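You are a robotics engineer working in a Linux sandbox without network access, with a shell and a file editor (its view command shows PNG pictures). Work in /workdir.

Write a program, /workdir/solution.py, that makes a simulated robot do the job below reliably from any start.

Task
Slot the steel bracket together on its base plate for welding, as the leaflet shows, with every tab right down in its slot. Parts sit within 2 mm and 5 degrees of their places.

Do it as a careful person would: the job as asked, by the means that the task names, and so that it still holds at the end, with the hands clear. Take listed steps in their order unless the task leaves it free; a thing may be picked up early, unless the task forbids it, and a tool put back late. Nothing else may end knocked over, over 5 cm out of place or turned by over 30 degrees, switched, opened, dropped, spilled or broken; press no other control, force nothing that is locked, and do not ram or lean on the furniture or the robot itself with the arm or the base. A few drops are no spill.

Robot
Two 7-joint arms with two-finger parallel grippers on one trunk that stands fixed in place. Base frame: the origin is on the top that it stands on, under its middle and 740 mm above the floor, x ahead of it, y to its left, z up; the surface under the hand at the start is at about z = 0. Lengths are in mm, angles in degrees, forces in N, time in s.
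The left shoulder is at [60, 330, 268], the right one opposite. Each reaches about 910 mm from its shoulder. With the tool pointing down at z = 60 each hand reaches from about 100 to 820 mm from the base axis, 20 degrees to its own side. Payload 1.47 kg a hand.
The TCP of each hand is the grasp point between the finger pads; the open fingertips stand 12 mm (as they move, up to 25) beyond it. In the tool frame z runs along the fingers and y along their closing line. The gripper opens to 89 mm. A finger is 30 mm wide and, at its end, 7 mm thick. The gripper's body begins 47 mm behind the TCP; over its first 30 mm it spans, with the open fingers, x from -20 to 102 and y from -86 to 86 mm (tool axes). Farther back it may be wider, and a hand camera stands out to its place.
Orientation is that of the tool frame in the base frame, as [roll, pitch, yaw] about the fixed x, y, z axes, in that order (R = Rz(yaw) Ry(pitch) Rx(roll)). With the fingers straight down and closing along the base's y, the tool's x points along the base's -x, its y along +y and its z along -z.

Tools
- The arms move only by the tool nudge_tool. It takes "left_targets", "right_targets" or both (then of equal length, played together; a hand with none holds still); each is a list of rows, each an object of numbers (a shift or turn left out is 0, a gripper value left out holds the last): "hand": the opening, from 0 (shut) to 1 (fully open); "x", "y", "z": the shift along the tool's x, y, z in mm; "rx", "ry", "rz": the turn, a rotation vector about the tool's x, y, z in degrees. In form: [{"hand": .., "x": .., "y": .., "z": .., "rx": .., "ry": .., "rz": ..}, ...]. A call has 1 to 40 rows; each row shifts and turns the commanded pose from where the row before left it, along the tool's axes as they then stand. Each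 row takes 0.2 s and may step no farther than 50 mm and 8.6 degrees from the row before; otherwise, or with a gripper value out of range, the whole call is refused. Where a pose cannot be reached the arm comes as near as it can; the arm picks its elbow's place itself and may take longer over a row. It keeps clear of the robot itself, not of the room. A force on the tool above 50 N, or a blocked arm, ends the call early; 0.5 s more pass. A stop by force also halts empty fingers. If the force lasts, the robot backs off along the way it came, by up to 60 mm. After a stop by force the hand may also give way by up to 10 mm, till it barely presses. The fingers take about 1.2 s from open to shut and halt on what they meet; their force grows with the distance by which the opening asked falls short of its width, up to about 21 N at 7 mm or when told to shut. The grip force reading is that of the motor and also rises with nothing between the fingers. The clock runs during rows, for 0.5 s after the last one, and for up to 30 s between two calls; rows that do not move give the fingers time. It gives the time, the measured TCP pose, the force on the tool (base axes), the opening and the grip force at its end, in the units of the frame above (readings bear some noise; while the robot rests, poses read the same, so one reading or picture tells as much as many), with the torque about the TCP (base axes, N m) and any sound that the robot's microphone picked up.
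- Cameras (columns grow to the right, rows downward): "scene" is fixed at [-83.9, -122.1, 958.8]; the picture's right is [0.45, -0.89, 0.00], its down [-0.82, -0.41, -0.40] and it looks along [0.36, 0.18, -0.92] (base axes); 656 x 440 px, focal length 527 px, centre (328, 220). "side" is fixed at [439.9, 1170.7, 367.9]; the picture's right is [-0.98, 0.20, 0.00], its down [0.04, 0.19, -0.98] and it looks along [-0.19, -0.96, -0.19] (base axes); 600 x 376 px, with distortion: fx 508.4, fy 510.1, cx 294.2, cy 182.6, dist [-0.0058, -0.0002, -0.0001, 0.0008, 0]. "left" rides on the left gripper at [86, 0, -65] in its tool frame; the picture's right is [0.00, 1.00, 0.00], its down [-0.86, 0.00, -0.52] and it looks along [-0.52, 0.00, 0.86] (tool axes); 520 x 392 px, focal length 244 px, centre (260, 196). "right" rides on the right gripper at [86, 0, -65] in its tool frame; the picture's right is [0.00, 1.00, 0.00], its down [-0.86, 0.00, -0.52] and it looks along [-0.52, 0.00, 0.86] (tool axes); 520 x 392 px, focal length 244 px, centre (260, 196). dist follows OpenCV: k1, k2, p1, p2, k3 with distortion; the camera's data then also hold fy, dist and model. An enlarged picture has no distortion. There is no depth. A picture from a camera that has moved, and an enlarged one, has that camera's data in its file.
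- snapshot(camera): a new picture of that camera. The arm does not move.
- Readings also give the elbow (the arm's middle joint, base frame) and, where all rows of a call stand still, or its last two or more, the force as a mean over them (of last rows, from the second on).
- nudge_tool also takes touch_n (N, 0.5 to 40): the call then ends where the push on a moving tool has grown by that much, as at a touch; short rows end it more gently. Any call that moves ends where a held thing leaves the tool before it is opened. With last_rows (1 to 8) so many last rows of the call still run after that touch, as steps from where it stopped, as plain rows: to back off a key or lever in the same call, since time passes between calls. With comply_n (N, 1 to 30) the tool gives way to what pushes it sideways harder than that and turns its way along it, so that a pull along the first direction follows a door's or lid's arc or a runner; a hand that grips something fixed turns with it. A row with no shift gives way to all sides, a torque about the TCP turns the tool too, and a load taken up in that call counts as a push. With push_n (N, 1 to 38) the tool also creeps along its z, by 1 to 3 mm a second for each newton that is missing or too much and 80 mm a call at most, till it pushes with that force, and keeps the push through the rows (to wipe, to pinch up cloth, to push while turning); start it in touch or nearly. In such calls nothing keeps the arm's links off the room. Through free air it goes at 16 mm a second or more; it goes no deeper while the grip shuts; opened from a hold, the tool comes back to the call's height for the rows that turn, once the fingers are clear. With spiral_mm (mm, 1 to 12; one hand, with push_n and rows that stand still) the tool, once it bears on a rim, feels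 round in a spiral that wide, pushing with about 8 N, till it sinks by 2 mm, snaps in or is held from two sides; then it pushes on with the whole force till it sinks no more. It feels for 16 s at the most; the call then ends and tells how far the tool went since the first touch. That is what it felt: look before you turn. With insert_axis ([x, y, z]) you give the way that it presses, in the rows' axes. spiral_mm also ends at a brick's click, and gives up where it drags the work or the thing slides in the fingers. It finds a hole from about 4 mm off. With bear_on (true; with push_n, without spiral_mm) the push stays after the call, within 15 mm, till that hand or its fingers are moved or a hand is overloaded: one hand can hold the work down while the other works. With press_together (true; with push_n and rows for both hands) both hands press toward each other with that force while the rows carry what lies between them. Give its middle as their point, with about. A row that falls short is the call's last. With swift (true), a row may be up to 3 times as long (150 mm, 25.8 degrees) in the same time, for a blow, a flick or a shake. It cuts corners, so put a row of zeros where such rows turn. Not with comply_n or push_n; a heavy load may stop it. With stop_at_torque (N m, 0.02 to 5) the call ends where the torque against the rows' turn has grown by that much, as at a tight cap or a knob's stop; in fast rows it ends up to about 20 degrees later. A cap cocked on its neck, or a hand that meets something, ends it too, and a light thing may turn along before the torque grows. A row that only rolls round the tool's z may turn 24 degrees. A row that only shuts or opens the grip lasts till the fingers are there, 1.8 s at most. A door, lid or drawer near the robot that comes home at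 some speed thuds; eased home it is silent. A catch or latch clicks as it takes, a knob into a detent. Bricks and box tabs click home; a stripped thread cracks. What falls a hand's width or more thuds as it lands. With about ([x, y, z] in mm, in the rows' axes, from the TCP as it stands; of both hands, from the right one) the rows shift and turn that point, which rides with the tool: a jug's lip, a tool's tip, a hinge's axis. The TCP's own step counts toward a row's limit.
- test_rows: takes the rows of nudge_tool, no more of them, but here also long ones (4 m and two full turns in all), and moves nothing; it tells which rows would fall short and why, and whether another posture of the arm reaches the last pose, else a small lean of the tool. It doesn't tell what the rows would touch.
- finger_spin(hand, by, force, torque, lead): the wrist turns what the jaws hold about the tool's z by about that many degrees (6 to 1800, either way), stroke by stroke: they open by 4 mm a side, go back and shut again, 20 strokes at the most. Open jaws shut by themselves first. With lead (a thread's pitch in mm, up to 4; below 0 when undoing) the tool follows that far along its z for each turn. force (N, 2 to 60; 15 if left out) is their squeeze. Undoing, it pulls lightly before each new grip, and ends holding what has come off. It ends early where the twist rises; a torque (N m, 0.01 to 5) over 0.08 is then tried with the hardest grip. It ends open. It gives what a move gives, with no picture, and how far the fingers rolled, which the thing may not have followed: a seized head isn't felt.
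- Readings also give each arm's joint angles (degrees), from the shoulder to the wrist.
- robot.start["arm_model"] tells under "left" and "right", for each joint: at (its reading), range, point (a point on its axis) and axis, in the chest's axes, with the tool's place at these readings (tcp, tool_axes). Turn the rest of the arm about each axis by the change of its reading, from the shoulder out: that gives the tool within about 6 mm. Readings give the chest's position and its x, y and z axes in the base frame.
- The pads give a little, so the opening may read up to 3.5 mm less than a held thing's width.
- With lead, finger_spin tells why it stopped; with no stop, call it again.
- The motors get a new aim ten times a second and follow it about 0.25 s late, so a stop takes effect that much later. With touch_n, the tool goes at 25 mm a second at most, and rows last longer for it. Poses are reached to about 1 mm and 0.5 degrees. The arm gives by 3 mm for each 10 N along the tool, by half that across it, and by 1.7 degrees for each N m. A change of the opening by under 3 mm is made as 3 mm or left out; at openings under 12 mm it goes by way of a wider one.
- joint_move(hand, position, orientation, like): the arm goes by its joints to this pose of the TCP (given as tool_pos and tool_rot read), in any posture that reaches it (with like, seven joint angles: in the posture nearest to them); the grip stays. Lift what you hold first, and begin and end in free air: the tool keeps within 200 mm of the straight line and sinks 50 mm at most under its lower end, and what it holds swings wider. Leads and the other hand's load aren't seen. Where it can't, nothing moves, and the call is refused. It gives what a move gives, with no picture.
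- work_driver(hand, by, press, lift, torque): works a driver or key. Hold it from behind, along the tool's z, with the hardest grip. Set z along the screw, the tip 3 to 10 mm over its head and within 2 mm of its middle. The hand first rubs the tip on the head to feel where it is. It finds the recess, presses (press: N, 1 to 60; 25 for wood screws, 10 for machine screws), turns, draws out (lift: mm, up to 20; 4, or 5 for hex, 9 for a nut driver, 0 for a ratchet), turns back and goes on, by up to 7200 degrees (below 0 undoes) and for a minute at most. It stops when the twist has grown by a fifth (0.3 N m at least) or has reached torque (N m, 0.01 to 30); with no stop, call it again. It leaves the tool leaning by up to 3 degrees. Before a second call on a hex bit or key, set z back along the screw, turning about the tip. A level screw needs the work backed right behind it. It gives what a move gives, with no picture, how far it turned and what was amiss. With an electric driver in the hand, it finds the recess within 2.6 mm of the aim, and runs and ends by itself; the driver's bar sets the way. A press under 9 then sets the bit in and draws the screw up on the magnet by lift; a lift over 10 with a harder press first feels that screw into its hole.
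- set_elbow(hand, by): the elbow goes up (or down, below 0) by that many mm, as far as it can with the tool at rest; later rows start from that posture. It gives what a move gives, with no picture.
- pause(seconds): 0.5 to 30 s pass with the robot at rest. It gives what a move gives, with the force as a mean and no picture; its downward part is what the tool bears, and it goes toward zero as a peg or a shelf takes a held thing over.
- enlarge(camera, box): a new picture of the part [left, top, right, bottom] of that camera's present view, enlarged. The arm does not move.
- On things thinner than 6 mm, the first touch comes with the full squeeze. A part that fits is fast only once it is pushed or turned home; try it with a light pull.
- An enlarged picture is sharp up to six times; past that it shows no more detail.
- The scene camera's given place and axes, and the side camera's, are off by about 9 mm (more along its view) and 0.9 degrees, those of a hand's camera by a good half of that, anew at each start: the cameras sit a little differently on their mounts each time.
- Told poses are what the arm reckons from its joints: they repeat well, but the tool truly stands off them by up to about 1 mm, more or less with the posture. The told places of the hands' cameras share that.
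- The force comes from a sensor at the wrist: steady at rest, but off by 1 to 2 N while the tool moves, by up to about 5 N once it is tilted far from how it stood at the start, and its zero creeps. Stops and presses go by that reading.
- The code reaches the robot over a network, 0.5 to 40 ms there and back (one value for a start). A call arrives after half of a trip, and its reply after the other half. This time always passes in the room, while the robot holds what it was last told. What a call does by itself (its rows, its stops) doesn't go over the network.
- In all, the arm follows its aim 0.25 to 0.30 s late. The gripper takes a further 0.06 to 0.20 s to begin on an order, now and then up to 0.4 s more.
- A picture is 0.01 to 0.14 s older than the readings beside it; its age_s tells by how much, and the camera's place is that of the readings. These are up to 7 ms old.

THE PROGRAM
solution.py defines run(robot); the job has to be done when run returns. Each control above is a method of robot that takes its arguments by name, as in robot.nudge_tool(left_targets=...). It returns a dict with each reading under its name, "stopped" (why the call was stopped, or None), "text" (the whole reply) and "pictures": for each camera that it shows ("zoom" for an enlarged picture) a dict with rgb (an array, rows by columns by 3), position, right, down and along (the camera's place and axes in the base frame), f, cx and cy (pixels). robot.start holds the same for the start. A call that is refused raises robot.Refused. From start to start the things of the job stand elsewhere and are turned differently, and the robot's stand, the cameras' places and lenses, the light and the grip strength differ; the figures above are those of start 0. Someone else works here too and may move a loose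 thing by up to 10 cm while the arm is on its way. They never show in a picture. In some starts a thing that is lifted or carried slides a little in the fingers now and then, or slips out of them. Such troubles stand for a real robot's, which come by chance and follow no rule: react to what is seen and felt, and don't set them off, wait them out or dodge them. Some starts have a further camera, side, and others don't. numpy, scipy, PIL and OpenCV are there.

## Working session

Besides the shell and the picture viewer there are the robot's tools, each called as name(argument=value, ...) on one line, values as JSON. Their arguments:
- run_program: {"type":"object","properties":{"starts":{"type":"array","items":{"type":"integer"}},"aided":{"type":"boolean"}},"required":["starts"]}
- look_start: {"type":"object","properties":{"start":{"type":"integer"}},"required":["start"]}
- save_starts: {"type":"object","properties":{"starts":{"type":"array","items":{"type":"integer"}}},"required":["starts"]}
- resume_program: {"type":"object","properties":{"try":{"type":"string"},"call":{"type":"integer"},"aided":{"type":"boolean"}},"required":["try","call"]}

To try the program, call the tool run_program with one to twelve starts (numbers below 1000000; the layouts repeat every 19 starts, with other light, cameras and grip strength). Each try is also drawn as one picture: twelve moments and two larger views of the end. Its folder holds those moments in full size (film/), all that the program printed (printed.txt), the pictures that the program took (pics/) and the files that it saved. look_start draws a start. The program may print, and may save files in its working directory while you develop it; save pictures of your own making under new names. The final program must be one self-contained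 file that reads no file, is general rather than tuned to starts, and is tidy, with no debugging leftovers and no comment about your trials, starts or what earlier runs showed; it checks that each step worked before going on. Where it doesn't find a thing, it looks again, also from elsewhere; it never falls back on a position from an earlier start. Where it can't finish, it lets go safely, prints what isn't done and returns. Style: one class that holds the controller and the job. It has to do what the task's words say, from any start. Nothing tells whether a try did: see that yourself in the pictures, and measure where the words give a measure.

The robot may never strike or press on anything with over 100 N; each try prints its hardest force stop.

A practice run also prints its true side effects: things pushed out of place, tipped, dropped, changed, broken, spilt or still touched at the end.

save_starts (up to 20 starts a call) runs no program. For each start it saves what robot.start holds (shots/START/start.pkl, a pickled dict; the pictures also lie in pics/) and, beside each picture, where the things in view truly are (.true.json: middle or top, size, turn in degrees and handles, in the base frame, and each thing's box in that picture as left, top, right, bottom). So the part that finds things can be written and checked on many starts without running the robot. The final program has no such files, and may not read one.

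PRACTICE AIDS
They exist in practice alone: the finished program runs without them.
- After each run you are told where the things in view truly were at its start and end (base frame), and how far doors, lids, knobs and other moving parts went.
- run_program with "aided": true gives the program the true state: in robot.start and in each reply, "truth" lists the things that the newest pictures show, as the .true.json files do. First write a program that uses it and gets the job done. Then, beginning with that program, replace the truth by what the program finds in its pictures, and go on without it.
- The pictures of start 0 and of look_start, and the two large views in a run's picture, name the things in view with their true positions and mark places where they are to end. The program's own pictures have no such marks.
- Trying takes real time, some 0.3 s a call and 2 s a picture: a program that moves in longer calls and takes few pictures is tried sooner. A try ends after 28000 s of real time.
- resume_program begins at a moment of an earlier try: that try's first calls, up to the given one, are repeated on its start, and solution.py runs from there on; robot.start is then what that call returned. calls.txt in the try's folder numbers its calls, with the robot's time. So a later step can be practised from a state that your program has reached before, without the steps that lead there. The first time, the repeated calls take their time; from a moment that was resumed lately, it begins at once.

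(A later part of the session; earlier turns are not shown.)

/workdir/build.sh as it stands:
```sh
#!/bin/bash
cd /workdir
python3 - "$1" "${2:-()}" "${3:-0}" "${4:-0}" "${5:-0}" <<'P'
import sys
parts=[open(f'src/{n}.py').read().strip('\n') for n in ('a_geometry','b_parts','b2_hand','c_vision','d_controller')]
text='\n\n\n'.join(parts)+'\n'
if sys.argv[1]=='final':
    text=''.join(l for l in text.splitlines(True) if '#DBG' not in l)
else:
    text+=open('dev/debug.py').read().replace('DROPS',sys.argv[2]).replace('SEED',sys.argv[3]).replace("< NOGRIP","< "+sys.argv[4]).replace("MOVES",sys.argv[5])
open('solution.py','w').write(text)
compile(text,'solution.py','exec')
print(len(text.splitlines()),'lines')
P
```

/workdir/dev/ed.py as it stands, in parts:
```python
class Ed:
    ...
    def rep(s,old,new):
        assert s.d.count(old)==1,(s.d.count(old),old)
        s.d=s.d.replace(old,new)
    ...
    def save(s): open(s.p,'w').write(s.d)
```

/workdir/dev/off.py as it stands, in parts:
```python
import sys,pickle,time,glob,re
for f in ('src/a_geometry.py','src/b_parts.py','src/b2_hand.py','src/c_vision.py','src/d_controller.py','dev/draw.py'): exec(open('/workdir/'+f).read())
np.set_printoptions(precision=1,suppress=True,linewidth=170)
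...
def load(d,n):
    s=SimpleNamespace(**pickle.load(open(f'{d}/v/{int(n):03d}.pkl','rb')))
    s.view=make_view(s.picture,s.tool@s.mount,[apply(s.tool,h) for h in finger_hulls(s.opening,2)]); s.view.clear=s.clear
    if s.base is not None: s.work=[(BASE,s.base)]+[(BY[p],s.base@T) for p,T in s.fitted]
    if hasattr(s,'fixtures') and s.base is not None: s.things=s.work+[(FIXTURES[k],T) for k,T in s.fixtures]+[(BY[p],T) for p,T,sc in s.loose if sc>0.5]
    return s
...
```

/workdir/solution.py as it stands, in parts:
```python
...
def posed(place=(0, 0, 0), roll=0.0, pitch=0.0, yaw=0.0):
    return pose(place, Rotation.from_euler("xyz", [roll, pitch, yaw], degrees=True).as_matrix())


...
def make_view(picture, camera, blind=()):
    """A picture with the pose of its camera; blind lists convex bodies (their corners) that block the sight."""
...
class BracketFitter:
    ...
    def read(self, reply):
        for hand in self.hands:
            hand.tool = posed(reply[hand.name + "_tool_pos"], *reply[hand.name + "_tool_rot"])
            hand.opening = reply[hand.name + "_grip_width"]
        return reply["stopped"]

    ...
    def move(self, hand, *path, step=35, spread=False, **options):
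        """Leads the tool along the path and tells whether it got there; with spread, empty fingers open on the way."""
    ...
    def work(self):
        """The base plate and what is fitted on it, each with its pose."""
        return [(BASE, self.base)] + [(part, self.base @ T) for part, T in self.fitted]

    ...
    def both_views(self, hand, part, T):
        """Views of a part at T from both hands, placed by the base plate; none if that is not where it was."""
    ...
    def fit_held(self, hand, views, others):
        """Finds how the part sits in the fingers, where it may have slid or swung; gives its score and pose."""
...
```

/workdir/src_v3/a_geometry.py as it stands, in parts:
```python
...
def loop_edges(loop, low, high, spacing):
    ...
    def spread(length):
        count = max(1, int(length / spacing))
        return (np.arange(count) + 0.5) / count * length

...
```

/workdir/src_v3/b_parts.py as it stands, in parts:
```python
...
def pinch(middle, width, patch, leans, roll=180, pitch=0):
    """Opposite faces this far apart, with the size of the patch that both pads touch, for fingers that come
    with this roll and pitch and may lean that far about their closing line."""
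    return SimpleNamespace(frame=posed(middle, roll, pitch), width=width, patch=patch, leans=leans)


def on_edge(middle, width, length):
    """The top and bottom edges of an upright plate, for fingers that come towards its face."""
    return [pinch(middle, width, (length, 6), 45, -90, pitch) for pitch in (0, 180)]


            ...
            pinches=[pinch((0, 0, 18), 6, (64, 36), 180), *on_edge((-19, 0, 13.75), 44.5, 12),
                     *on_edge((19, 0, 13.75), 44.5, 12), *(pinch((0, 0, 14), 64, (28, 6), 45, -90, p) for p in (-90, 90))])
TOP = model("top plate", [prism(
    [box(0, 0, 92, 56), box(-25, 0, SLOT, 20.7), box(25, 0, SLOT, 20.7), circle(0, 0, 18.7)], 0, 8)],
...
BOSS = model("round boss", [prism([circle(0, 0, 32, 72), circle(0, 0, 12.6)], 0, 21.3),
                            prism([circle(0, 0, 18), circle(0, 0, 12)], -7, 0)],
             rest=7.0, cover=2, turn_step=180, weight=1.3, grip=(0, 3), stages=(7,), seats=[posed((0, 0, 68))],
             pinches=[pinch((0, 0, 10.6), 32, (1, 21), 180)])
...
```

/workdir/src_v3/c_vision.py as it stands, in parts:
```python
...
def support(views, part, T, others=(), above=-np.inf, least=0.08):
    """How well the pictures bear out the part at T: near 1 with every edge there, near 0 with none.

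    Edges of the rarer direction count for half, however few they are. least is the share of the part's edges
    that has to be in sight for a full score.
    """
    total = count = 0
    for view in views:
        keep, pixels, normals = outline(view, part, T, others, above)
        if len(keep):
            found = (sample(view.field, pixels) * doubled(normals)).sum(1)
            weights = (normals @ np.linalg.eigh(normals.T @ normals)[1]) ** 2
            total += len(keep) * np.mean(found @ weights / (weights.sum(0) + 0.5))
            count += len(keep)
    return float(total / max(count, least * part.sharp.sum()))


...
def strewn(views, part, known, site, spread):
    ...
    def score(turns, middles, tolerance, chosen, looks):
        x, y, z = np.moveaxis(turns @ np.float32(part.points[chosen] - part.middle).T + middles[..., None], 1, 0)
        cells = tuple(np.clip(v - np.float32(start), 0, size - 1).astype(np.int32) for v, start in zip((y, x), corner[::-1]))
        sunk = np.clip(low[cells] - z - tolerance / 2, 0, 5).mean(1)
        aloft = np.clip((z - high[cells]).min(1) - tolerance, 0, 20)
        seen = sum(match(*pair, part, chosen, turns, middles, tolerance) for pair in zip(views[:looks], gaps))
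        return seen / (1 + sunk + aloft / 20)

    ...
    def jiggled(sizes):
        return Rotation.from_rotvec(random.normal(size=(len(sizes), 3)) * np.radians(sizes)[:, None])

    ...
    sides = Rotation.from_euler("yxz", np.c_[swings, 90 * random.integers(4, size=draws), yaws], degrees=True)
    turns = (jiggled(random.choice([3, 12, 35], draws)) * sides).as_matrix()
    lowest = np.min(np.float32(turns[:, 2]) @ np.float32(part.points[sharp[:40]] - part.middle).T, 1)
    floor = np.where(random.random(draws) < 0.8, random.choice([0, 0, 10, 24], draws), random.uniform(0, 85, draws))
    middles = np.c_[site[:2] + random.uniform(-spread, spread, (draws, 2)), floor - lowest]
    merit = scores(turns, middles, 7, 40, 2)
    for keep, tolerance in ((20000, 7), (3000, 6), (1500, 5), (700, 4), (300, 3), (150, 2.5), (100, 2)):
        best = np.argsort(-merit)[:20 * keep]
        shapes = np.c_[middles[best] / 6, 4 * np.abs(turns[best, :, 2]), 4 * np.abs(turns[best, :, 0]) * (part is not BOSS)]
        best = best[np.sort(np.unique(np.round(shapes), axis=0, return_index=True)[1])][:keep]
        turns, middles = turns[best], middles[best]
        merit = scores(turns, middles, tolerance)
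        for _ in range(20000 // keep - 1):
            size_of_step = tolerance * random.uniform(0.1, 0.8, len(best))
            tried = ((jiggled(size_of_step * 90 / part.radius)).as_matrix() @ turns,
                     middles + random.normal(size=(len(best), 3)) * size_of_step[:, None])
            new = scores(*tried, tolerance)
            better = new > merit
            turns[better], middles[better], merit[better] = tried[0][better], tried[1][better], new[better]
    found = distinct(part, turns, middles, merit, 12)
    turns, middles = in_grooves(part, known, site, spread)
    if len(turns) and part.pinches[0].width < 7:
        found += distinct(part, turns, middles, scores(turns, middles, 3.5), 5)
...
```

```bash
cd /workdir && awk 'length>120{print FILENAME": "FNR": "length}' solution.py; grep -n "DBG" src/*.py | cut -c1-150; cat dev/ed.py
```

```text
solution.py: 243: 123
solution.py: 658: 125
solution.py: 683: 124
src/d_controller.py:51:        self.note_truth(reply)  #DBG
src/d_controller.py:55:            hand.elbow = np.array(reply[hand.name + "_elbow"])  #DBG
src/d_controller.py:56:            hand.joints = np.array(reply[hand.name + "_joint angles"])  #DBG
src/d_controller.py:57:            hand.force = np.array(reply.get(hand.name + "_mean force", reply[hand.name + "_contact_force"]))  #DBG
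src/d_controller.py:85:        rows = self.sabotage(hand, rows, options)  #DBG
src/d_controller.py:88:            self.log("   play", hand.name, len(rows), options, hand.tool, hand.force, hand.opening, "E", hand.elbow.round(), ha
src/d_controller.py:93:        self.sabotaged(hand)  #DBG
src/d_controller.py:97:                self.event(holder)  #DBG
src/d_controller.py:115:        if "fall short" in text: self.log("      short", hand.name, path[-1], text[:150])  #DBG
src/d_controller.py:128:        if any(self.move(hand, *way, spread=True) for way in islice(ways, 3)): return True  #DBG
src/d_controller.py:129:        self.log("   no way", hand.name, goals[0]); return False  #DBG
src/d_controller.py:160:            self.log("joint_move", hand.name, hand.tool, out, z)  #DBG
src/d_controller.py:186:        self.note_truth(reply)  #DBG
src/d_controller.py:191:        self.keep(view, picture, hand)  #DBG
src/d_controller.py:226:        self.log("search_base", view.n, score, T)  #DBG
src/d_controller.py:261:                self.log("calibrate", hand.name, result.x, "res", np.abs(result.fun).max())  #DBG
src/d_controller.py:275:        self.log("spot", thing.name, *[f"{s:.2f}({self.true(thing, T)[0]})" for s, T in found])  #DBG
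src/d_controller.py:311:        self.log("confirm", view.n, part.name, score, T, self.true(part, T))  #DBG
src/d_controller.py:312:        self.show(view, [(part, T, self.things())])  #DBG
src/d_controller.py:352:            self.log("search", views[0].n, len(views), part.name, score, T, site, T is not None and self.true(part, T))  #DBG
src/d_controller.py:353:            for view in views if T is not None else (): self.show(view, [(part, T, known)])  #DBG
src/d_controller.py:358:                self.log("verify", close[0].n, 3, part.name, score, T, middle, T is not None and self.true(part, T))  #DBG
src/d_controller.py:359:                for view in close if T is not None else (): self.show(view, [(part, T, known)])  #DBG
src/d_controller.py:406:        self.log("   ways", len(queue))  #DBG
src/d_controller.py:416:                self.cost = cost  #DBG
src/d_controller.py:429:                    self.log("grip", hand.name, tool, "tips", apply(turn @ grip.tool, (0, 0, tip_length(grip.width))), grip.wi
src/d_controller.py:433:        self.log("no grip", len(beyond))  #DBG
src/d_controller.py:450:        hand.load.grasp = hold  #DBG
src/d_controller.py:506:                self.log("drag", hand.name, tool, shift)  #DBG
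src/d_controller.py:531:            self.log("bumped", hand.name, hand.tool, hand.force)  #DBG
src/d_controller.py:573:                self.log("meet", held, "giver", giver.tool, "taker", at, "taking", taking)  #DBG
src/d_controller.py:594:            self.log("take_over", views[0].n, load.part.name, score, untwist(inv(load.grasp) @ load.hold), self.true(load.part
src/d_controller.py:595:            for view in views: self.show(view, [(load.part, T)])  #DBG
src/d_controller.py:633:        for v, s, b in zip(views, scores, bases): self.log("   base", v.n, s, b, self.true(BASE, b))  #DBG
src/d_controller.py:666:        self.log("sight", views[0].n, part.name, "held", score, untwist(inv(hand.load.grasp) @ hand.load.hold), self.true(part
src/d_controller.py:667:        for view in views: self.show(view, [(part, held, self.work()), (BASE, self.base, [(part, held)] + self.work()[1:], BAS
src/d_controller.py:688:            self.log("   ease", self.height_over(hand, goal))  #DBG
src/d_controller.py:738:        self.log("measure", [v.n for v in views], part.name, score, untwist(inv(self.base @ seat) @ T), self.true(part, T))  #
src/d_controller.py:739:        for view in views: self.show(view, [(part, T, others, 1), (BASE, self.base, [(part, T)] + others[1:], BASE.cover)])  #
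src/d_controller.py:762:            self.log("place failed", hand.tool)  #DBG
class Ed:
    def __init__(s,path='/workdir/src/d_controller.py'): s.p=path; s.d=open(path).read()
    def rep(s,old,new):
        assert s.d.count(old)==1,(s.d.count(old),old)
        s.d=s.d.replace(old,new)
    def between(s,a,b,new):
        i=s.d.index(a); j=s.d.index(b,i) if b else len(s.d); s.d=s.d[:i]+new+s.d[j:]
    def save(s): open(s.p,'w').write(s.d)
```

```bash
cd /workdir && cat > /tmp/t1.py <<'E'
import sys; sys.path.insert(0,'dev')
from ed import Ed
e=Ed('src/a_geometry.py')
e.rep('''        count = max(1, int(length / spacing))
        return (np.arange(count) + 0.5) / count * length''','''        number = max(1, int(length / spacing))
        return (np.arange(number) + 0.5) / number * length''')
e.save()
e=Ed('src/b_parts.py')
e.rep('''*on_edge((19, 0, 13.75), 44.5, 12), *(pinch((0, 0, 14), 64, (28, 6), 45, -90, p) for p in (-90, 90))])''',
'''*on_edge((19, 0, 13.75), 44.5, 12),
                     *(pinch((0, 0, 14), 64, (28, 6), 45, -90, p) for p in (-90, 90))])''')
e.save()
e=Ed('src/c_vision.py')
e.rep('''    total = count = 0
''','''    total = in_sight = 0
''')
e.rep('''            count += len(keep)
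    return float(total / max(count, least * part.sharp.sum()))''','''            in_sight += len(keep)
    return float(total / max(in_sight, least * part.sharp.sum()))''')
e.rep('''        cells = tuple(np.clip(v - np.float32(start), 0, size - 1).astype(np.int32) for v, start in zip((y, x), corner[::-1]))
''','''        cells = tuple(np.clip(v - np.float32(start), 0, size - 1).astype(np.int32)
                      for v, start in zip((y, x), corner[::-1]))
''')
e.rep('''        shapes = np.c_[middles[best] / 6, 4 * np.abs(turns[best, :, 2]), 4 * np.abs(turns[best, :, 0]) * (part is not BOSS)]
''','''        axes = 4 * np.abs(turns[best])
        shapes = np.c_[middles[best] / 6, axes[:, :, 2], axes[:, :, 0] * (part is not BOSS)]
''')
e.rep('''tried = ((jiggled(size_of_step * 90 / part.radius)).as_matrix() @ turns,''','''tried = (jiggled(size_of_step * 90 / part.radius).as_matrix() @ turns,''')
e.save()
E
python3 /tmp/t1.py; sed -n 180,194p src/d_controller.py; sed -n 420,435p src/d_controller.py; sed -n 660,670p src/d_controller.py
```

```text
        if window is None:
            reply = self.robot.snapshot(camera=hand.name)
            picture = reply["pictures"][hand.name]
        else:
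            reply = self.robot.enlarge(camera=hand.name, box=window)
            picture = reply["pictures"]["zoom"]
        self.note_truth(reply)  #DBG
        other = self.other(hand)
        blind = [apply(hand.tool, hull) for hull in finger_hulls(hand.opening, 2)]
        blind += [apply(other.tool, hull) for hull in finger_hulls(other.opening, 2) + BODY_HULLS]
        view = make_view(picture, hand.tool @ hand.mount, blind)
        self.keep(view, picture, hand)  #DBG
        return view

    def look_closely(self, hand, place, radius):
        """Brings a hand over a loose part in the best way that is in reach, and gives that way, or None."""
        beyond = []
        for hand, grip, opening, turn in self.ways_to_take(item):
            tool = item.T @ turn @ grip.tool
            if not any(hand is other and alike(tried, tool, 14) for other, tried in beyond):
                self.park(self.other(hand))
                hover, *onward = self.approach(tool)
                way = self.plan(hand, hover, onward)
                if way is not None:
                    self.log("grip", hand.name, tool, "tips", apply(turn @ grip.tool, (0, 0, tip_length(grip.width))), grip.width, opening, grip.fits, "cost", self.cost, "beyond", len(beyond))  #DBG
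                    if self.move(hand, *way):
                        return hand, grip, opening, turn
                beyond.append((hand, tool))
        self.log("no grip", len(beyond))  #DBG
        return None

        """Measures the base plate and the held part together; tells whether both showed."""
        part = hand.load.part
        views = self.both_views(hand, part, hand.tool @ hand.load.hold)
        if not views:
            return False
        score, held = self.fit_held(hand, views, self.work())
        self.log("sight", views[0].n, part.name, "held", score, untwist(inv(hand.load.grasp) @ hand.load.hold), self.true(part, held), len(views), [round(support([v], part, held, self.work()), 2) for v in views])  #DBG
        for view in views: self.show(view, [(part, held, self.work()), (BASE, self.base, [(part, held)] + self.work()[1:], BASE.cover)])  #DBG
        return score > 0.3

    def over(self, hand, seat, height):
```

```bash
cd /workdir && cat > /tmp/t2.py <<'E'
import sys; sys.path.insert(0,'dev')
from ed import Ed
e=Ed()
e.rep('''        view = make_view(picture, hand.tool @ hand.mount, blind)
        self.keep(view, picture, hand)  #DBG
        return view
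''','''        view = make_view(picture, hand.tool @ hand.mount, blind); self.keep(view, picture, hand); return view  #DBG
        return make_view(picture, hand.tool @ hand.mount, blind)
''')
e.rep('''                if way is not None:
                    self.log("grip", hand.name,''','''                if way is not None: self.log("grip", hand.name,''')
e.rep('''                    if self.move(hand, *way):
                        return hand, grip, opening, turn
''','''                if way is not None and self.move(hand, *way):
                    return hand, grip, opening, turn
''')
e.rep('''        part = hand.load.part
        views = self.both_views(hand, part, hand.tool @ hand.load.hold)
        if not views:
            return False
        score, held = self.fit_held(hand, views, self.work())
''','''        views = self.both_views(hand, hand.load.part, hand.tool @ hand.load.hold)
        if not views: return False  #DBG
        part = hand.load.part; score, held = self.fit_held(hand, views, self.work())  #DBG
''')
e.rep('''        return score > 0.3

    def over(''','''        return score > 0.3  #DBG
        return bool(views) and self.fit_held(hand, views, self.work())[0] > 0.3

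    def over(''')
e.rep('''        for x, y, roll, pitch, yaw in product((240, 300), (0,), (0, -15, 15), (0, -25, 25), (0, -25, 25)):
            held = posed((x, y, 180), roll''','''        for x, roll, pitch, yaw in product((240, 300), (0, -15, 15), (0, -25, 25), (0, -25, 25)):
            held = posed((x, 0, 180), roll''')
e.rep('''        except (RuntimeError, self.robot.Refused) as trouble:
            print("Stopped:", trouble)''','''        except (RuntimeError, ValueError, self.robot.Refused) as trouble:
            print("Stopped:", trouble)''')
e.save()
E
python3 /tmp/t2.py && ./build.sh dev && ./build.sh final && awk 'length>120{print FILENAME": "FNR": "length}' solution.py; grep -n -i -E "log|debug|truth|trial|open\(|print" solution.py
python3 - <<'E'
import ast,collections,re
src=open('/workdir/solution.py').read()
t=ast.parse(src)
names=collections.Counter(re.findall(r'[A-Za-z_][A-Za-z_0-9]*',src))
# names defined but only mentioned once
defs=set()
for n in ast.walk(t):
    if isinstance(n,(ast.FunctionDef,ast.ClassDef)): defs.add(n.name)
    if isinstance(n,ast.Name) and isinstance(n.ctx,ast.Store): defs.add(n.id)
    if isinstance(n,ast.alias): defs.add(n.asname or n.name)
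    if isinstance(n,ast.arg): defs.add(n.arg)
    if isinstance(n,ast.keyword) and n.arg: pass
print([d for d in defs if names[d]<2])
for f in ast.walk(t):
    if isinstance(f,ast.FunctionDef):
        st={n.id for n in ast.walk(f) if isinstance(n,ast.Name) and isinstance(n.ctx,ast.Store)}|{a.arg for a in f.args.args}
        ld={n.id for n in ast.walk(f) if isinstance(n,ast.Name) and isinstance(n.ctx,ast.Load)}
        u=st-ld-{'_'}
        if u: print(f.name,u)
E
```

```text
1632 lines
1494 lines
1473:            print(f"The {hand.name} hand is not clear:", trouble)
1486:            print("Stopped:", trouble)
1490:        print("Not done: " + ", ".join(undone) if undone else "The bracket is fitted up, every part right down.")
['__init__']
heading {'self'}
nearby {'self'}
approach {'self'}
fit_held {'self'}
height_over {'self'}
```

run_program(starts=[24,25,26,27,28,29,30,31,32,33])

```text
start 24: the program ran to its end; ended at 830 s after 452 calls; force stops 0; side effects: none; picture: runs/028_start24/film.png
truly, at the start (base frame, mm): slotted base plate middle [353.0, 116.0, 5.0], turned -101.0 degrees; long web middle [310.0, 265.0, 40.0], turned 0.0 degrees; cross rib middle [310.0, 315.0, 44.0], turned 0.0 degrees; end plate middle [310.0, 365.0, 29.0], turned 0.0 degrees; cross rib middle [310.0, -65.0, 44.0], turned 0.0 degrees; end plate middle [310.0, -115.0, 29.0], turned 0.0 degrees; top plate middle [350.0, -204.0, 16.0], turned 0.0 degrees; round boss middle [99.0, -185.0, 15.0], turned 159.0 degrees; leaflet middle [581.0, 95.0, 133.0], turned -93.0 degrees; arc screen middle [830.0, 100.0, 194.0], turned 0.0 degrees
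truly, at the end (base frame, mm): slotted base plate middle [353.0, 116.0, 5.0], turned -101.0 degrees; long web middle [353.0, 116.0, 35.0], turned 79.0 degrees; cross rib middle [358.0, 140.0, 39.0], turned -12.0 degrees; end plate middle [367.0, 188.0, 24.0], turned -12.0 degrees; cross rib middle [348.0, 91.0, 39.0], turned -11.0 degrees; end plate middle [339.0, 44.0, 24.0], turned -11.0 degrees; top plate middle [353.0, 116.0, 74.0], turned -101.0 degrees; round boss middle [353.0, 117.0, 86.0], turned -103.0 degrees
The bracket is fitted up, every part right down.

start 25: the program ran to its end; ended at 609 s after 308 calls; force stops 0; side effects: none; picture: runs/028_start25/film.png
truly, at the start (base frame, mm): slotted base plate middle [238.0, 86.0, 5.0], turned -25.0 degrees; long web middle [310.0, 265.0, 40.0], turned 0.0 degrees; cross rib middle [310.0, 315.0, 44.0], turned 0.0 degrees; end plate middle [310.0, 365.0, 29.0], turned 0.0 degrees; cross rib middle [310.0, -65.0, 44.0], turned 0.0 degrees; end plate middle [310.0, -115.0, 29.0], turned 0.0 degrees; top plate middle [350.0, -200.0, 16.0], turned 0.0 degrees; round boss middle [366.0, -322.0, 15.0], turned -57.0 degrees; leaflet middle [556.0, 71.0, 133.0], turned -81.0 degrees
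truly, at the end (base frame, mm): slotted base plate middle [238.0, 86.0, 5.0], turned -25.0 degrees; long web middle [238.0, 86.0, 35.0], turned -25.0 degrees; cross rib middle [216.0, 97.0, 39.0], turned 65.0 degrees; end plate middle [171.0, 118.0, 24.0], turned 65.0 degrees; cross rib middle [261.0, 76.0, 39.0], turned -116.0 degrees; end plate middle [305.0, 55.0, 24.0], turned -115.0 degrees; top plate middle [238.0, 86.0, 74.0], turned -25.0 degrees; round boss middle [238.0, 87.0, 86.0], turned -50.0 degrees
The bracket is fitted up, every part right down.

start 26: the program ran to its end; ended at 1036 s after 2674 calls; force stops 0; side effects: none; picture: runs/028_start26/film.png
truly, at the start (base frame, mm): slotted base plate middle [250.0, 108.0, 5.0], turned 123.0 degrees; long web middle [260.0, 265.0, 40.0], turned 0.0 degrees; cross rib middle [260.0, 315.0, 44.0], turned 0.0 degrees; cross rib middle [260.0, -65.0, 44.0], turned 0.0 degrees; end plate middle [260.0, -115.0, 29.0], turned 0.0 degrees; top plate middle [304.0, -204.0, 16.0], turned 1.0 degrees; round boss middle [248.0, -322.0, 15.0], turned 13.0 degrees; leaflet middle [502.0, 153.0, 133.0], turned -86.0 degrees; arc screen middle [780.0, 100.0, 194.0], turned 0.0 degrees; parts bin middle [600.0, 570.0, 35.0], turned -93.0 degrees; parts bin middle [600.0, -370.0, 35.0], turned -87.0 degrees
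truly, at the end (base frame, mm): slotted base plate middle [250.0, 108.0, 5.0], turned 123.0 degrees; long web middle [322.0, 134.0, 11.0], turned -41.0 degrees; cross rib middle [260.0, 315.0, 44.0], turned 0.0 degrees; end plate middle [260.0, 365.0, 29.0], turned 0.0 degrees; cross rib middle [260.0, -65.0, 44.0], turned 0.0 degrees; end plate middle [260.0, -115.0, 29.0], turned 0.0 degrees; top plate middle [304.0, -204.0, 16.0], turned 1.0 degrees; round boss middle [248.0, -322.0, 15.0], turned 13.0 degrees; leaflet middle [502.0, 153.0, 133.0], turned -86.0 degrees; parts bin middle [600.0, -370.0, 35.0], turned -87.0 degrees; parts bin middle [600.0, 570.0, 35.0], turned -93.0 degrees
Stopped: the long web could not be fitted
Not done: long web, cross rib, cross rib, end plate, end plate, top plate, round boss

start 27: the program ran to its end; ended at 621 s after 354 calls; force stops 0; side effects: none; picture: runs/028_start27/film.png
truly, at the start (base frame, mm): slotted base plate middle [213.0, 45.0, 5.0], turned -16.0 degrees; long web middle [260.0, 215.0, 40.0], turned 0.0 degrees; cross rib middle [260.0, 265.0, 44.0], turned 0.0 degrees; end plate middle [260.0, 315.0, 29.0], turned 0.0 degrees; cross rib middle [260.0, -115.0, 44.0], turned 0.0 degrees; end plate middle [260.0, -165.0, 29.0], turned 0.0 degrees; top plate middle [298.0, -245.0, 16.0], turned 0.0 degrees; round boss middle [151.0, -227.0, 15.0], turned 101.0 degrees; leaflet middle [555.0, -40.0, 133.0], turned -89.0 degrees; parts bin middle [600.0, -420.0, 35.0], turned -87.0 degrees; arc screen middle [780.0, 50.0, 194.0], turned 0.0 degrees
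truly, at the end (base frame, mm): slotted base plate middle [213.0, 45.0, 5.0], turned -16.0 degrees; long web middle [213.0, 45.0, 35.0], turned -16.0 degrees; cross rib middle [189.0, 52.0, 39.0], turned 73.0 degrees; end plate middle [143.0, 65.0, 24.0], turned 73.0 degrees; cross rib middle [237.0, 38.0, 39.0], turned -107.0 degrees; end plate middle [284.0, 24.0, 24.0], turned -107.0 degrees; top plate middle [213.0, 45.0, 74.0], turned -17.0 degrees; round boss middle [213.0, 46.0, 86.0], turned 142.0 degrees; parts bin middle [600.0, -420.0, 35.0], turned -87.0 degrees; parts bin middle [600.0, 520.0, 35.0], turned -93.0 degrees
The bracket is fitted up, every part right down.

start 28: the program ran to its end; ended at 701 s after 358 calls; force stops 0; side effects: none; picture: runs/028_start28/film.png
truly, at the start (base frame, mm): slotted base plate middle [245.0, 128.0, 5.0], turned -173.0 degrees; long web middle [310.0, 265.0, 40.0], turned 0.0 degrees; cross rib middle [310.0, 315.0, 44.0], turned 0.0 degrees; end plate middle [310.0, 365.0, 29.0], turned 0.0 degrees; cross rib middle [310.0, -65.0, 44.0], turned 0.0 degrees; end plate middle [310.0, -115.0, 29.0], turned 0.0 degrees; top plate middle [355.0, -202.0, 16.0], turned -4.0 degrees; round boss middle [427.0, 64.0, 15.0], turned 30.0 degrees; leaflet middle [601.0, 102.0, 133.0], turned -94.0 degrees; arc screen middle [830.0, 100.0, 194.0], turned 0.0 degrees; parts bin middle [650.0, -370.0, 35.0], turned -87.0 degrees
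truly, at the end (base frame, mm): slotted base plate middle [245.0, 128.0, 5.0], turned -173.0 degrees; long web middle [245.0, 128.0, 35.0], turned 7.0 degrees; cross rib middle [270.0, 131.0, 39.0], turned 97.0 degrees; end plate middle [319.0, 136.0, 24.0], turned 97.0 degrees; cross rib middle [220.0, 125.0, 39.0], turned -83.0 degrees; end plate middle [172.0, 119.0, 24.0], turned -83.0 degrees; top plate middle [246.0, 127.0, 74.0], turned 7.0 degrees; round boss middle [246.0, 127.0, 86.0], turned 36.0 degrees
The bracket is fitted up, every part right down.

start 29: the program ran to its end; ended at 642 s after 367 calls; force stops 0; side effects: none; picture: runs/028_start29/film.png
truly, at the start (base frame, mm): slotted base plate middle [238.0, 83.0, 5.0], turned -83.0 degrees; long web middle [310.0, 265.0, 40.0], turned 0.0 degrees; cross rib middle [310.0, 315.0, 44.0], turned 0.0 degrees; end plate middle [310.0, 365.0, 29.0], turned 0.0 degrees; cross rib middle [310.0, -65.0, 44.0], turned 0.0 degrees; end plate middle [310.0, -115.0, 29.0], turned 0.0 degrees; top plate middle [350.0, -200.0, 16.0], turned 0.0 degrees; round boss middle [167.0, -204.0, 15.0], turned -112.0 degrees; leaflet middle [567.0, 132.0, 133.0], turned -98.0 degrees
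truly, at the end (base frame, mm): slotted base plate middle [238.0, 83.0, 5.0], turned -83.0 degrees; long web middle [238.0, 83.0, 35.0], turned 96.0 degrees; cross rib middle [235.0, 108.0, 39.0], turned 6.0 degrees; end plate middle [230.0, 156.0, 24.0], turned 7.0 degrees; cross rib middle [241.0, 58.0, 39.0], turned 7.0 degrees; end plate middle [246.0, 9.0, 24.0], turned 6.0 degrees; top plate middle [238.0, 82.0, 74.0], turned -84.0 degrees; round boss middle [238.0, 82.0, 86.0], turned -67.0 degrees
The bracket is fitted up, every part right down.

start 30: the program ran to its end; ended at 616 s after 317 calls; force stops 0; side effects: none; picture: runs/028_start30/film.png
truly, at the start (base frame, mm): slotted base plate middle [291.0, 98.0, 5.0], turned -59.0 degrees; long web middle [310.0, 265.0, 40.0], turned 0.0 degrees; cross rib middle [310.0, 315.0, 44.0], turned 0.0 degrees; end plate middle [310.0, 365.0, 29.0], turned 0.0 degrees; cross rib middle [310.0, -65.0, 44.0], turned 0.0 degrees; end plate middle [310.0, -115.0, 29.0], turned 0.0 degrees; top plate middle [345.0, -205.0, 16.0], turned 7.0 degrees; round boss middle [238.0, -144.0, 15.0], turned 150.0 degrees; leaflet middle [613.0, 80.0, 133.0], turned -88.0 degrees; parts bin middle [650.0, 570.0, 35.0], turned -93.0 degrees
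truly, at the end (base frame, mm): slotted base plate middle [291.0, 98.0, 5.0], turned -59.0 degrees; long web middle [291.0, 98.0, 35.0], turned 121.0 degrees; cross rib middle [278.0, 119.0, 39.0], turned 31.0 degrees; end plate middle [253.0, 161.0, 24.0], turned 31.0 degrees; cross rib middle [304.0, 77.0, 39.0], turned 31.0 degrees; end plate middle [329.0, 35.0, 24.0], turned 31.0 degrees; top plate middle [290.0, 98.0, 74.0], turned -59.0 degrees; round boss middle [291.0, 98.0, 86.0], turned 106.0 degrees
The bracket is fitted up, every part right down.

start 31: the program ran to its end; ended at 762 s after 373 calls; force stops 0; side effects: none; picture: runs/028_start31/film.png
truly, at the start (base frame, mm): slotted base plate middle [202.0, 57.0, 5.0], turned -134.0 degrees; long web middle [260.0, 215.0, 40.0], turned 0.0 degrees; cross rib middle [260.0, 265.0, 44.0], turned 0.0 degrees; end plate middle [260.0, 315.0, 29.0], turned 0.0 degrees; cross rib middle [260.0, -115.0, 44.0], turned 0.0 degrees; end plate middle [260.0, -165.0, 29.0], turned 0.0 degrees; top plate middle [300.0, -250.0, 16.0], turned 0.0 degrees; round boss middle [379.0, -88.0, 15.0], turned -86.0 degrees; leaflet middle [562.0, 46.0, 133.0], turned -92.0 degrees; arc screen middle [780.0, 50.0, 194.0], turned 0.0 degrees; parts bin middle [600.0, -420.0, 35.0], turned -87.0 degrees
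truly, at the end (base frame, mm): slotted base plate middle [202.0, 57.0, 5.0], turned -134.0 degrees; long web middle [202.0, 57.0, 35.0], turned 46.0 degrees; cross rib middle [219.0, 75.0, 39.0], turned -44.0 degrees; end plate middle [254.0, 109.0, 24.0], turned -44.0 degrees; cross rib middle [184.0, 39.0, 39.0], turned -44.0 degrees; end plate middle [150.0, 4.0, 24.0], turned -44.0 degrees; top plate middle [202.0, 57.0, 74.0], turned 46.0 degrees; round boss middle [202.0, 58.0, 86.0], turned -105.0 degrees; parts bin middle [600.0, -420.0, 35.0], turned -87.0 degrees; parts bin middle [600.0, 520.0, 35.0], turned -93.0 degrees
The bracket is fitted up, every part right down.

start 32: the program ran to its end; ended at 628 s after 360 calls; force stops 0; side effects: none; picture: runs/028_start32/film.png
truly, at the start (base frame, mm): slotted base plate middle [260.0, 79.0, 5.0], turned -56.0 degrees; long web middle [260.0, 215.0, 40.0], turned 0.0 degrees; cross rib middle [260.0, 265.0, 44.0], turned 0.0 degrees; end plate middle [260.0, 315.0, 29.0], turned 0.0 degrees; cross rib middle [260.0, -115.0, 44.0], turned 0.0 degrees; end plate middle [260.0, -165.0, 29.0], turned 0.0 degrees; top plate middle [300.0, -250.0, 16.0], turned 0.0 degrees; round boss middle [136.0, -180.0, 15.0], turned -166.0 degrees; leaflet middle [533.0, 9.0, 133.0], turned -89.0 degrees; arc screen middle [780.0, 50.0, 194.0], turned 0.0 degrees; parts bin middle [600.0, -420.0, 35.0], turned -87.0 degrees
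truly, at the end (base frame, mm): slotted base plate middle [260.0, 79.0, 5.0], turned -56.0 degrees; long web middle [260.0, 79.0, 35.0], turned 124.0 degrees; cross rib middle [246.0, 100.0, 39.0], turned 34.0 degrees; end plate middle [219.0, 140.0, 24.0], turned 34.0 degrees; cross rib middle [274.0, 58.0, 39.0], turned 34.0 degrees; end plate middle [302.0, 18.0, 24.0], turned 34.0 degrees; top plate middle [260.0, 79.0, 74.0], turned -56.0 degrees; round boss middle [260.0, 79.0, 86.0], turned -102.0 degrees; parts bin middle [600.0, -420.0, 35.0], turned -87.0 degrees; parts bin middle [600.0, 520.0, 35.0], turned -93.0 degrees
The bracket is fitted up, every part right down.

start 33: the program ran to its end; ended at 750 s after 386 calls; force stops 0; side effects: none; picture: runs/028_start33/film.png
truly, at the start (base frame, mm): slotted base plate middle [224.0, 46.0, 5.0], turned 66.0 degrees; long web middle [260.0, 215.0, 40.0], turned 0.0 degrees; cross rib middle [260.0, 265.0, 44.0], turned 0.0 degrees; end plate middle [260.0, 315.0, 29.0], turned 0.0 degrees; cross rib middle [260.0, -115.0, 44.0], turned 0.0 degrees; end plate middle [260.0, -165.0, 29.0], turned 0.0 degrees; top plate middle [300.0, -250.0, 16.0], turned 0.0 degrees; round boss middle [420.0, -303.0, 15.0], turned 11.0 degrees; leaflet middle [520.0, 34.0, 133.0], turned -100.0 degrees; parts bin middle [600.0, -420.0, 35.0], turned -87.0 degrees; arc screen middle [780.0, 50.0, 194.0], turned 0.0 degrees
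truly, at the end (base frame, mm): slotted base plate middle [224.0, 46.0, 5.0], turned 66.0 degrees; long web middle [224.0, 46.0, 35.0], turned 66.0 degrees; cross rib middle [234.0, 69.0, 39.0], turned -24.0 degrees; end plate middle [255.0, 113.0, 24.0], turned -24.0 degrees; cross rib middle [213.0, 23.0, 39.0], turned -24.0 degrees; end plate middle [193.0, -21.0, 24.0], turned -24.0 degrees; top plate middle [224.0, 46.0, 74.0], turned -115.0 degrees; round boss middle [224.0, 47.0, 86.0], turned 17.0 degrees; parts bin middle [600.0, -420.0, 35.0], turned -87.0 degrees; parts bin middle [600.0, 520.0, 35.0], turned -93.0 degrees
The bracket is fitted up, every part right down.
```

View /workdir/runs/028_start26/film.png

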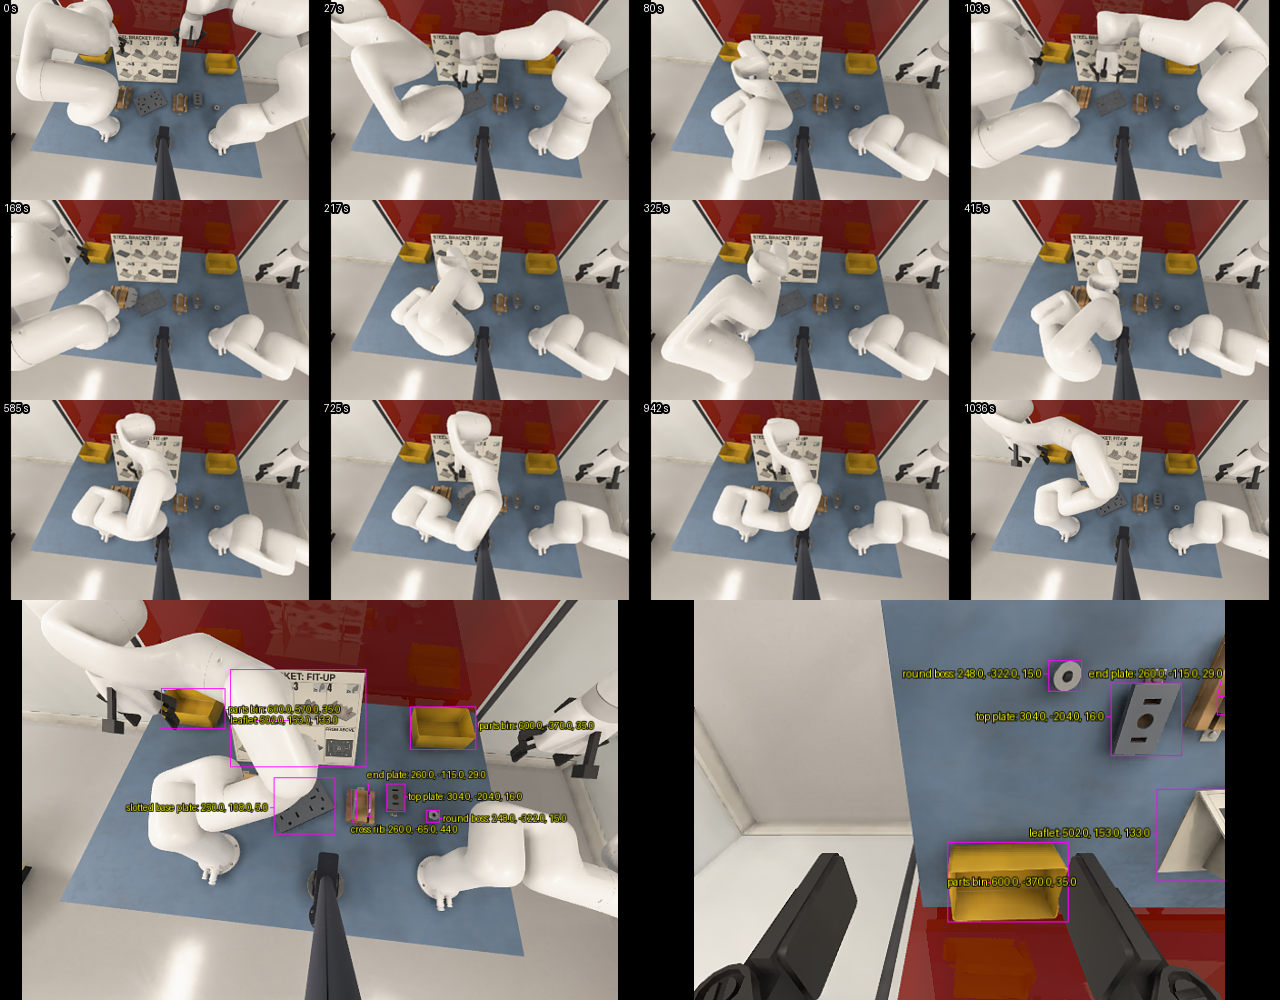

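```bash
cd /workdir/runs/028_start26 && ls | head; ls pics | wc -l; wc -l calls.txt; grep -v test_rows calls.txt | cut -c1-150 | sed -n 30,110p
```

```text
calls.txt
film
film.png
pics
printed.txt
solution.py
276
2674 calls.txt
70 85.3 s nudge_tool
71 85.3 s enlarge
72 87.3 s nudge_tool
73 90.6 s nudge_tool
78 93.8 s nudge_tool
80 96.4 s nudge_tool
82 101.2 s nudge_tool
83 101.2 s snapshot
85 107.5 s nudge_tool
90 110.7 s nudge_tool
92 112.5 s nudge_tool
94 117.3 s nudge_tool
95 117.3 s snapshot
97 123.7 s nudge_tool
99 124.8 s nudge_tool
100 135.1 s nudge_tool
101 139.1 s nudge_tool
102 140.7 s nudge_tool
103 142.2 s nudge_tool
104 158.9 s nudge_tool
105 161.3 s nudge_tool
106 164.8 s nudge_tool
108 167.8 s nudge_tool
110 171.1 s nudge_tool
111 171.2 s snapshot
113 175.2 s nudge_tool
114 175.3 s enlarge
140 177.4 s nudge_tool
141 177.4 s enlarge
167 179.6 s nudge_tool
168 179.6 s enlarge
170 191.7 s nudge_tool
171 191.7 s enlarge
189 194.5 s nudge_tool
190 194.6 s enlarge
222 196.8 s nudge_tool
223 196.9 s enlarge
277 209.6 s nudge_tool
278 212.2 s nudge_tool
279 216.9 s nudge_tool
280 223.0 s nudge_tool
281 226.8 s nudge_tool
283 230.6 s nudge_tool
285 233.9 s nudge_tool
286 233.9 s snapshot
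288 238.0 s nudge_tool
289 238.0 s enlarge
315 240.2 s nudge_tool
316 240.2 s enlarge
342 242.4 s nudge_tool
343 242.4 s enlarge
345 254.2 s nudge_tool
346 254.2 s enlarge
372 257.0 s nudge_tool
373 257.0 s enlarge
387 261.3 s nudge_tool
388 261.3 s enlarge
414 270.7 s nudge_tool
415 270.7 s enlarge
435 275.5 s nudge_tool
441 279.0 s nudge_tool
442 279.0 s enlarge
444 294.9 s nudge_tool
445 295.0 s enlarge
455 299.6 s nudge_tool
456 299.6 s enlarge
476 302.6 s nudge_tool
477 302.7 s enlarge
489 312.1 s nudge_tool
490 313.8 s nudge_tool
491 313.8 s enlarge
492 315.1 s nudge_tool
493 319.9 s nudge_tool
494 319.9 s enlarge
495 322.0 s nudge_tool
496 325.3 s nudge_tool
499 329.1 s nudge_tool
501 332.9 s nudge_tool
502 335.2 s nudge_tool
503 335.3 s enlarge
504 335.3 s enlarge
```

```bash
cd /workdir && cp solution.py solution_final1.py && ./build.sh dev && cat dev/debug.py | head -150
```

```text
1632 lines


import pickle, os  #DBG
np.set_printoptions(precision=2, suppress=True, linewidth=250)
_NAMES = {'slotted base plate': BASE, 'long web': WEB, 'cross rib': RIB, 'end plate': END, 'top plate': TOP, 'round boss': BOSS}
_MID = {'base plate': -5, 'long web': 25.75, 'cross rib': 29.5, 'end plate': 13.75, 'top plate': 4, 'round boss': 7.5}
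_S = SimpleNamespace(n=0, truth=[], time=0)
def _fmt(x):
    if isinstance(x, np.ndarray) and x.shape == (4, 4):
        return str(np.r_[x[:3, 3], Rotation.from_matrix(x[:3, :3]).as_euler('xyz', degrees=True)])
    if isinstance(x, float): return f'{x:.2f}'
    return str(x)
def _log(self, *a):
    with open('log.txt', 'a') as f: f.write(f'{_S.time:.0f} ' + ' '.join(_fmt(x) for x in a).replace('\n', ' ') + '\n')
def _note(self, reply):
    _S.time = reply.get('time', _S.time)
    if reply.get('truth'): _S.truth = reply['truth']
    for k in reply:
        if 'sound' in k or 'hear' in k: _log(self, 'SOUND', k, reply[k])
def _true(self, part, T):
    c = apply(T, part.middle)
    ts = [t for t in _S.truth if _NAMES.get(t['name']) is part]
    if not ts: return ('-',)
    t = min(ts, key=lambda t: np.linalg.norm(c - t['centre']))
    return int(np.linalg.norm(c - t['centre'])), c - t['centre'], round(wrap(2 * (yaw_of(T) - t['yaw'])) / 2, 1), t['tilt']
def _keep(self, view, picture, hand):
    _S.n += 1; view.n = _S.n
    os.makedirs('v', exist_ok=True)
    pickle.dump(dict(picture=picture, clear=view.clear, tool=hand.tool, mount=hand.mount, opening=hand.opening, hand=hand.name, base=self.base, truth=_S.truth,
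                     hold=hand.load.hold if hand.load else None, fixtures=[([f is g for g in FIXTURES].index(True), T) for f, T in self.fixtures], loose=[(i.part.name, i.T, i.score) for i in self.loose], fitted=[(p.name, T) for p, T in self.fitted]), open(f'v/{_S.n:03d}.pkl', 'wb'))
def _show(self, view, items, s=2):
    im = cv2.resize(np.clip(view.rgb * (0.7 + 0.3 * view.clear[..., None]) + np.array([40, 0, 0]) * (1 - view.clear[..., None]), 0, 255).astype(np.uint8), None, fx=s, fy=s, interpolation=cv2.INTER_CUBIC)
    cols = [(255, 0, 0), (0, 255, 0), (255, 255, 0), (255, 0, 255), (0, 255, 255), (255, 128, 0)]
    for k, it in enumerate(items):
        for u, v in outline(view, *it)[1]:
            cv2.circle(im, (int(((u + .5) * s - .5) * 16), int(((v + .5) * s - .5) * 16)), 14, cols[k % 6], -1, cv2.LINE_AA, 4)
    cv2.imwrite(f'v/{view.n:03d}.jpg', im[:, :, ::-1])
BracketFitter.log, BracketFitter.note_truth, BracketFitter.true, BracketFitter.keep, BracketFitter.show = _log, _note, _true, _keep, _show

def _event(self, hand):
    r = self.robot.snapshot(camera='scene'); a = r.get('truth', [])
    r = self.robot.snapshot(camera=hand.name); a = a + [t for t in r.get('truth', []) if t not in a]
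    _log(self, 'EVENT', *[(t['name'], t['centre'], t['yaw'], t['tilt']) for t in a if t['name'] in _NAMES and np.linalg.norm(np.array(t['centre'][:2]) - hand.tool[:2, 3]) < 130 and t['name'] != 'slotted base plate'])
BracketFitter.event = _event

_DROP = SimpleNamespace(names=DROPS, done=set(), pending=False, rng=None)
def _sabotage(self, hand, rows, options):
    """Practice only: opens the fingers part way along a lift or carry, to get a fallen part to practise on."""
    D = _DROP
    if D.rng is None: D.rng = np.random.default_rng(int(self.robot.start['pictures']['scene']['rgb'].sum()) + SEED)
    if isinstance(D.names, int): D.names = tuple(D.rng.choice(7, D.names, replace=False))
    if not hand.load or len(rows) < 5 or 'hand' in rows[0]: return rows
    if options and (options != {'touch_n': 5} or np.hypot(rows[0]['x'], rows[0]['y']) + np.hypot(rows[2]['x'], rows[2]['y']) < 12): return rows
    key = len(self.fitted)
    if key not in D.names or key in D.done: return rows
    lift = hand.tool[2, 3] < 100
    if lift and D.rng.random() < 0.65: return rows
    D.done.add(key); D.pending = True
    n = int(D.rng.uniform(0.35 if lift else 0.1, 1) * (len(rows) - 2))
    return rows[:n] + [dict(r, hand=min((hand.load.width + 25) / 88, 1)) for r in rows[n:n + 3]] + [STILL] * 4
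def _sabotaged(self, hand):
    if _DROP.pending:
        _DROP.pending = False
        _log(self, 'FORCED', hand.load.part.name, hand.tool)
        self.robot.nudge_tool(**{hand.name + '_targets': [{'hand': 0}]})
        hand.opening = 0
BracketFitter.sabotage, BracketFitter.sabotaged = _sabotage, _sabotaged

_come_to = BracketFitter.come_to
_NOGRIP = set()
def _come(self, item):
    key = len(self.fitted)
    if item.views and key not in _NOGRIP and _DROP.names:
        _NOGRIP.add(key)
        if lean_of(item.T @ posed(roll=180)) > 5 and _DROP.rng.random() < NOGRIP:
            _log(self, 'no grip (forced)')
            return None
    return _come_to(self, item)
BracketFitter.come_to = _come

_place = BracketFitter.place
_SHIFTED = {}
def _pl(self, hand, seat):
    key = len(self.fitted)
    if _DROP.rng is not None and MOVES:
        if key not in _SHIFTED:
            _SHIFTED[key] = _DROP.rng.choice(3, p=[0.4, 0.45, 0.15])
        if _SHIFTED[key] > 0:
            _SHIFTED[key] -= 1
            d, a = _DROP.rng.choice([5, 8, 12, 25, 50, 100]), _DROP.rng.choice([0, 90, 180, 270, _DROP.rng.uniform(0, 360), _DROP.rng.uniform(0, 360)])
            yaw = _DROP.rng.choice([0, 0, 4, -10])
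            self.base = self.base @ posed(apply(posed(yaw=a), (d, 0, 0)), yaw=yaw)
            _log(self, 'FORCED base shift', d, a, yaw)
    return _place(self, hand, seat)
BracketFitter.place = _pl
```

run_program(starts=[26], aided=true)

```text
start 26: the program ran to its end; ended at 1980 s after 1390 calls; force stops 0; side effects: none; picture: runs/029_start26/film.png
truly, at the start (base frame, mm): slotted base plate middle [250.0, 108.0, 5.0], turned 123.0 degrees; long web middle [260.0, 265.0, 40.0], turned 0.0 degrees; cross rib middle [260.0, 315.0, 44.0], turned 0.0 degrees; cross rib middle [260.0, -65.0, 44.0], turned 0.0 degrees; end plate middle [260.0, -115.0, 29.0], turned 0.0 degrees; top plate middle [304.0, -204.0, 16.0], turned 1.0 degrees; round boss middle [248.0, -322.0, 15.0], turned 13.0 degrees; leaflet middle [502.0, 153.0, 133.0], turned -86.0 degrees; arc screen middle [780.0, 100.0, 194.0], turned 0.0 degrees; parts bin middle [600.0, 570.0, 35.0], turned -93.0 degrees; parts bin middle [600.0, -370.0, 35.0], turned -87.0 degrees
truly, at the end (base frame, mm): slotted base plate middle [250.0, 108.0, 5.0], turned 123.0 degrees; long web middle [248.0, 104.0, 44.0], turned -58.0 degrees; cross rib middle [260.0, 315.0, 44.0], turned 0.0 degrees; end plate middle [260.0, 365.0, 29.0], turned 0.0 degrees; cross rib middle [260.0, -65.0, 44.0], turned 0.0 degrees; end plate middle [260.0, -115.0, 29.0], turned 0.0 degrees; top plate middle [304.0, -204.0, 16.0], turned 1.0 degrees; round boss middle [248.0, -322.0, 15.0], turned 13.0 degrees; parts bin middle [600.0, -370.0, 35.0], turned -87.0 degrees; leaflet middle [502.0, 153.0, 133.0], turned -86.0 degrees; parts bin middle [600.0, 570.0, 35.0], turned -93.0 degrees
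Stopped: the long web could not be fitted
Not done: long web, cross rib, cross rib, end plate, end plate, top plate, round boss
```

```bash
cd /workdir && cat dev/story.py | head -30; python3 dev/story.py 'runs/029_start26' 210 110 "sight" "measure" "place failed" "ease"
```

```text
import sys,re,glob
# compact story: only the episodes round a mishap
keys=('FORCED','EVENT','search ','verify','drag','grip ','take_over',' meet [','measure','no way','no grip','SOUND')
w=int(sys.argv[2]) if len(sys.argv)>2 else 150
for d in sorted(glob.glob(f'/workdir/runs/{sys.argv[1]}'),key=lambda d:int(d.split('start')[-1])):
    print('==',d.split('/')[-1]); ep=[]; last=None
    def flush():
        global ep
        if len(ep)>2 or (ep and 'measure' not in ep[-1]):
            for l in ep[:int(sys.argv[3]) if len(sys.argv)>3 else 14]: print(l[:w])
        ep=[]
    for l in open(d+'/log.txt'):
        if ' short ' not in l and any(k in l for k in keys+tuple(sys.argv[4:])):
            l=re.sub(r'-?\d+\.\d*',lambda m:(f'{float(m.group()):.0f}' if abs(float(m.group()))>=3 else f'{float(m.group()):.1f}' if abs(float(m.group()))>=1 or m.group()[0]=='-' else m.group()[:4]),l.strip())
            l=re.sub(r'\s+',' ',l).replace('array','').replace('np.float64','').replace("'","")
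            if 'no way' in l and last and 'no way' in last: continue
            last=l; ep.append(l)
            if 'measure' in l: flush()
    flush()
```

```bash
cd /workdir && python3 dev/story.py 'runs/029_start26' 190 100 "sight" "place failed" "ease" | head -100; ls runs/029_start26; wc -l runs/029_start26/log.txt
```

```text
calls.txt
film
film.png
log.txt
pics
printed.txt
solution.py
v
1153 runs/029_start26/log.txt
```

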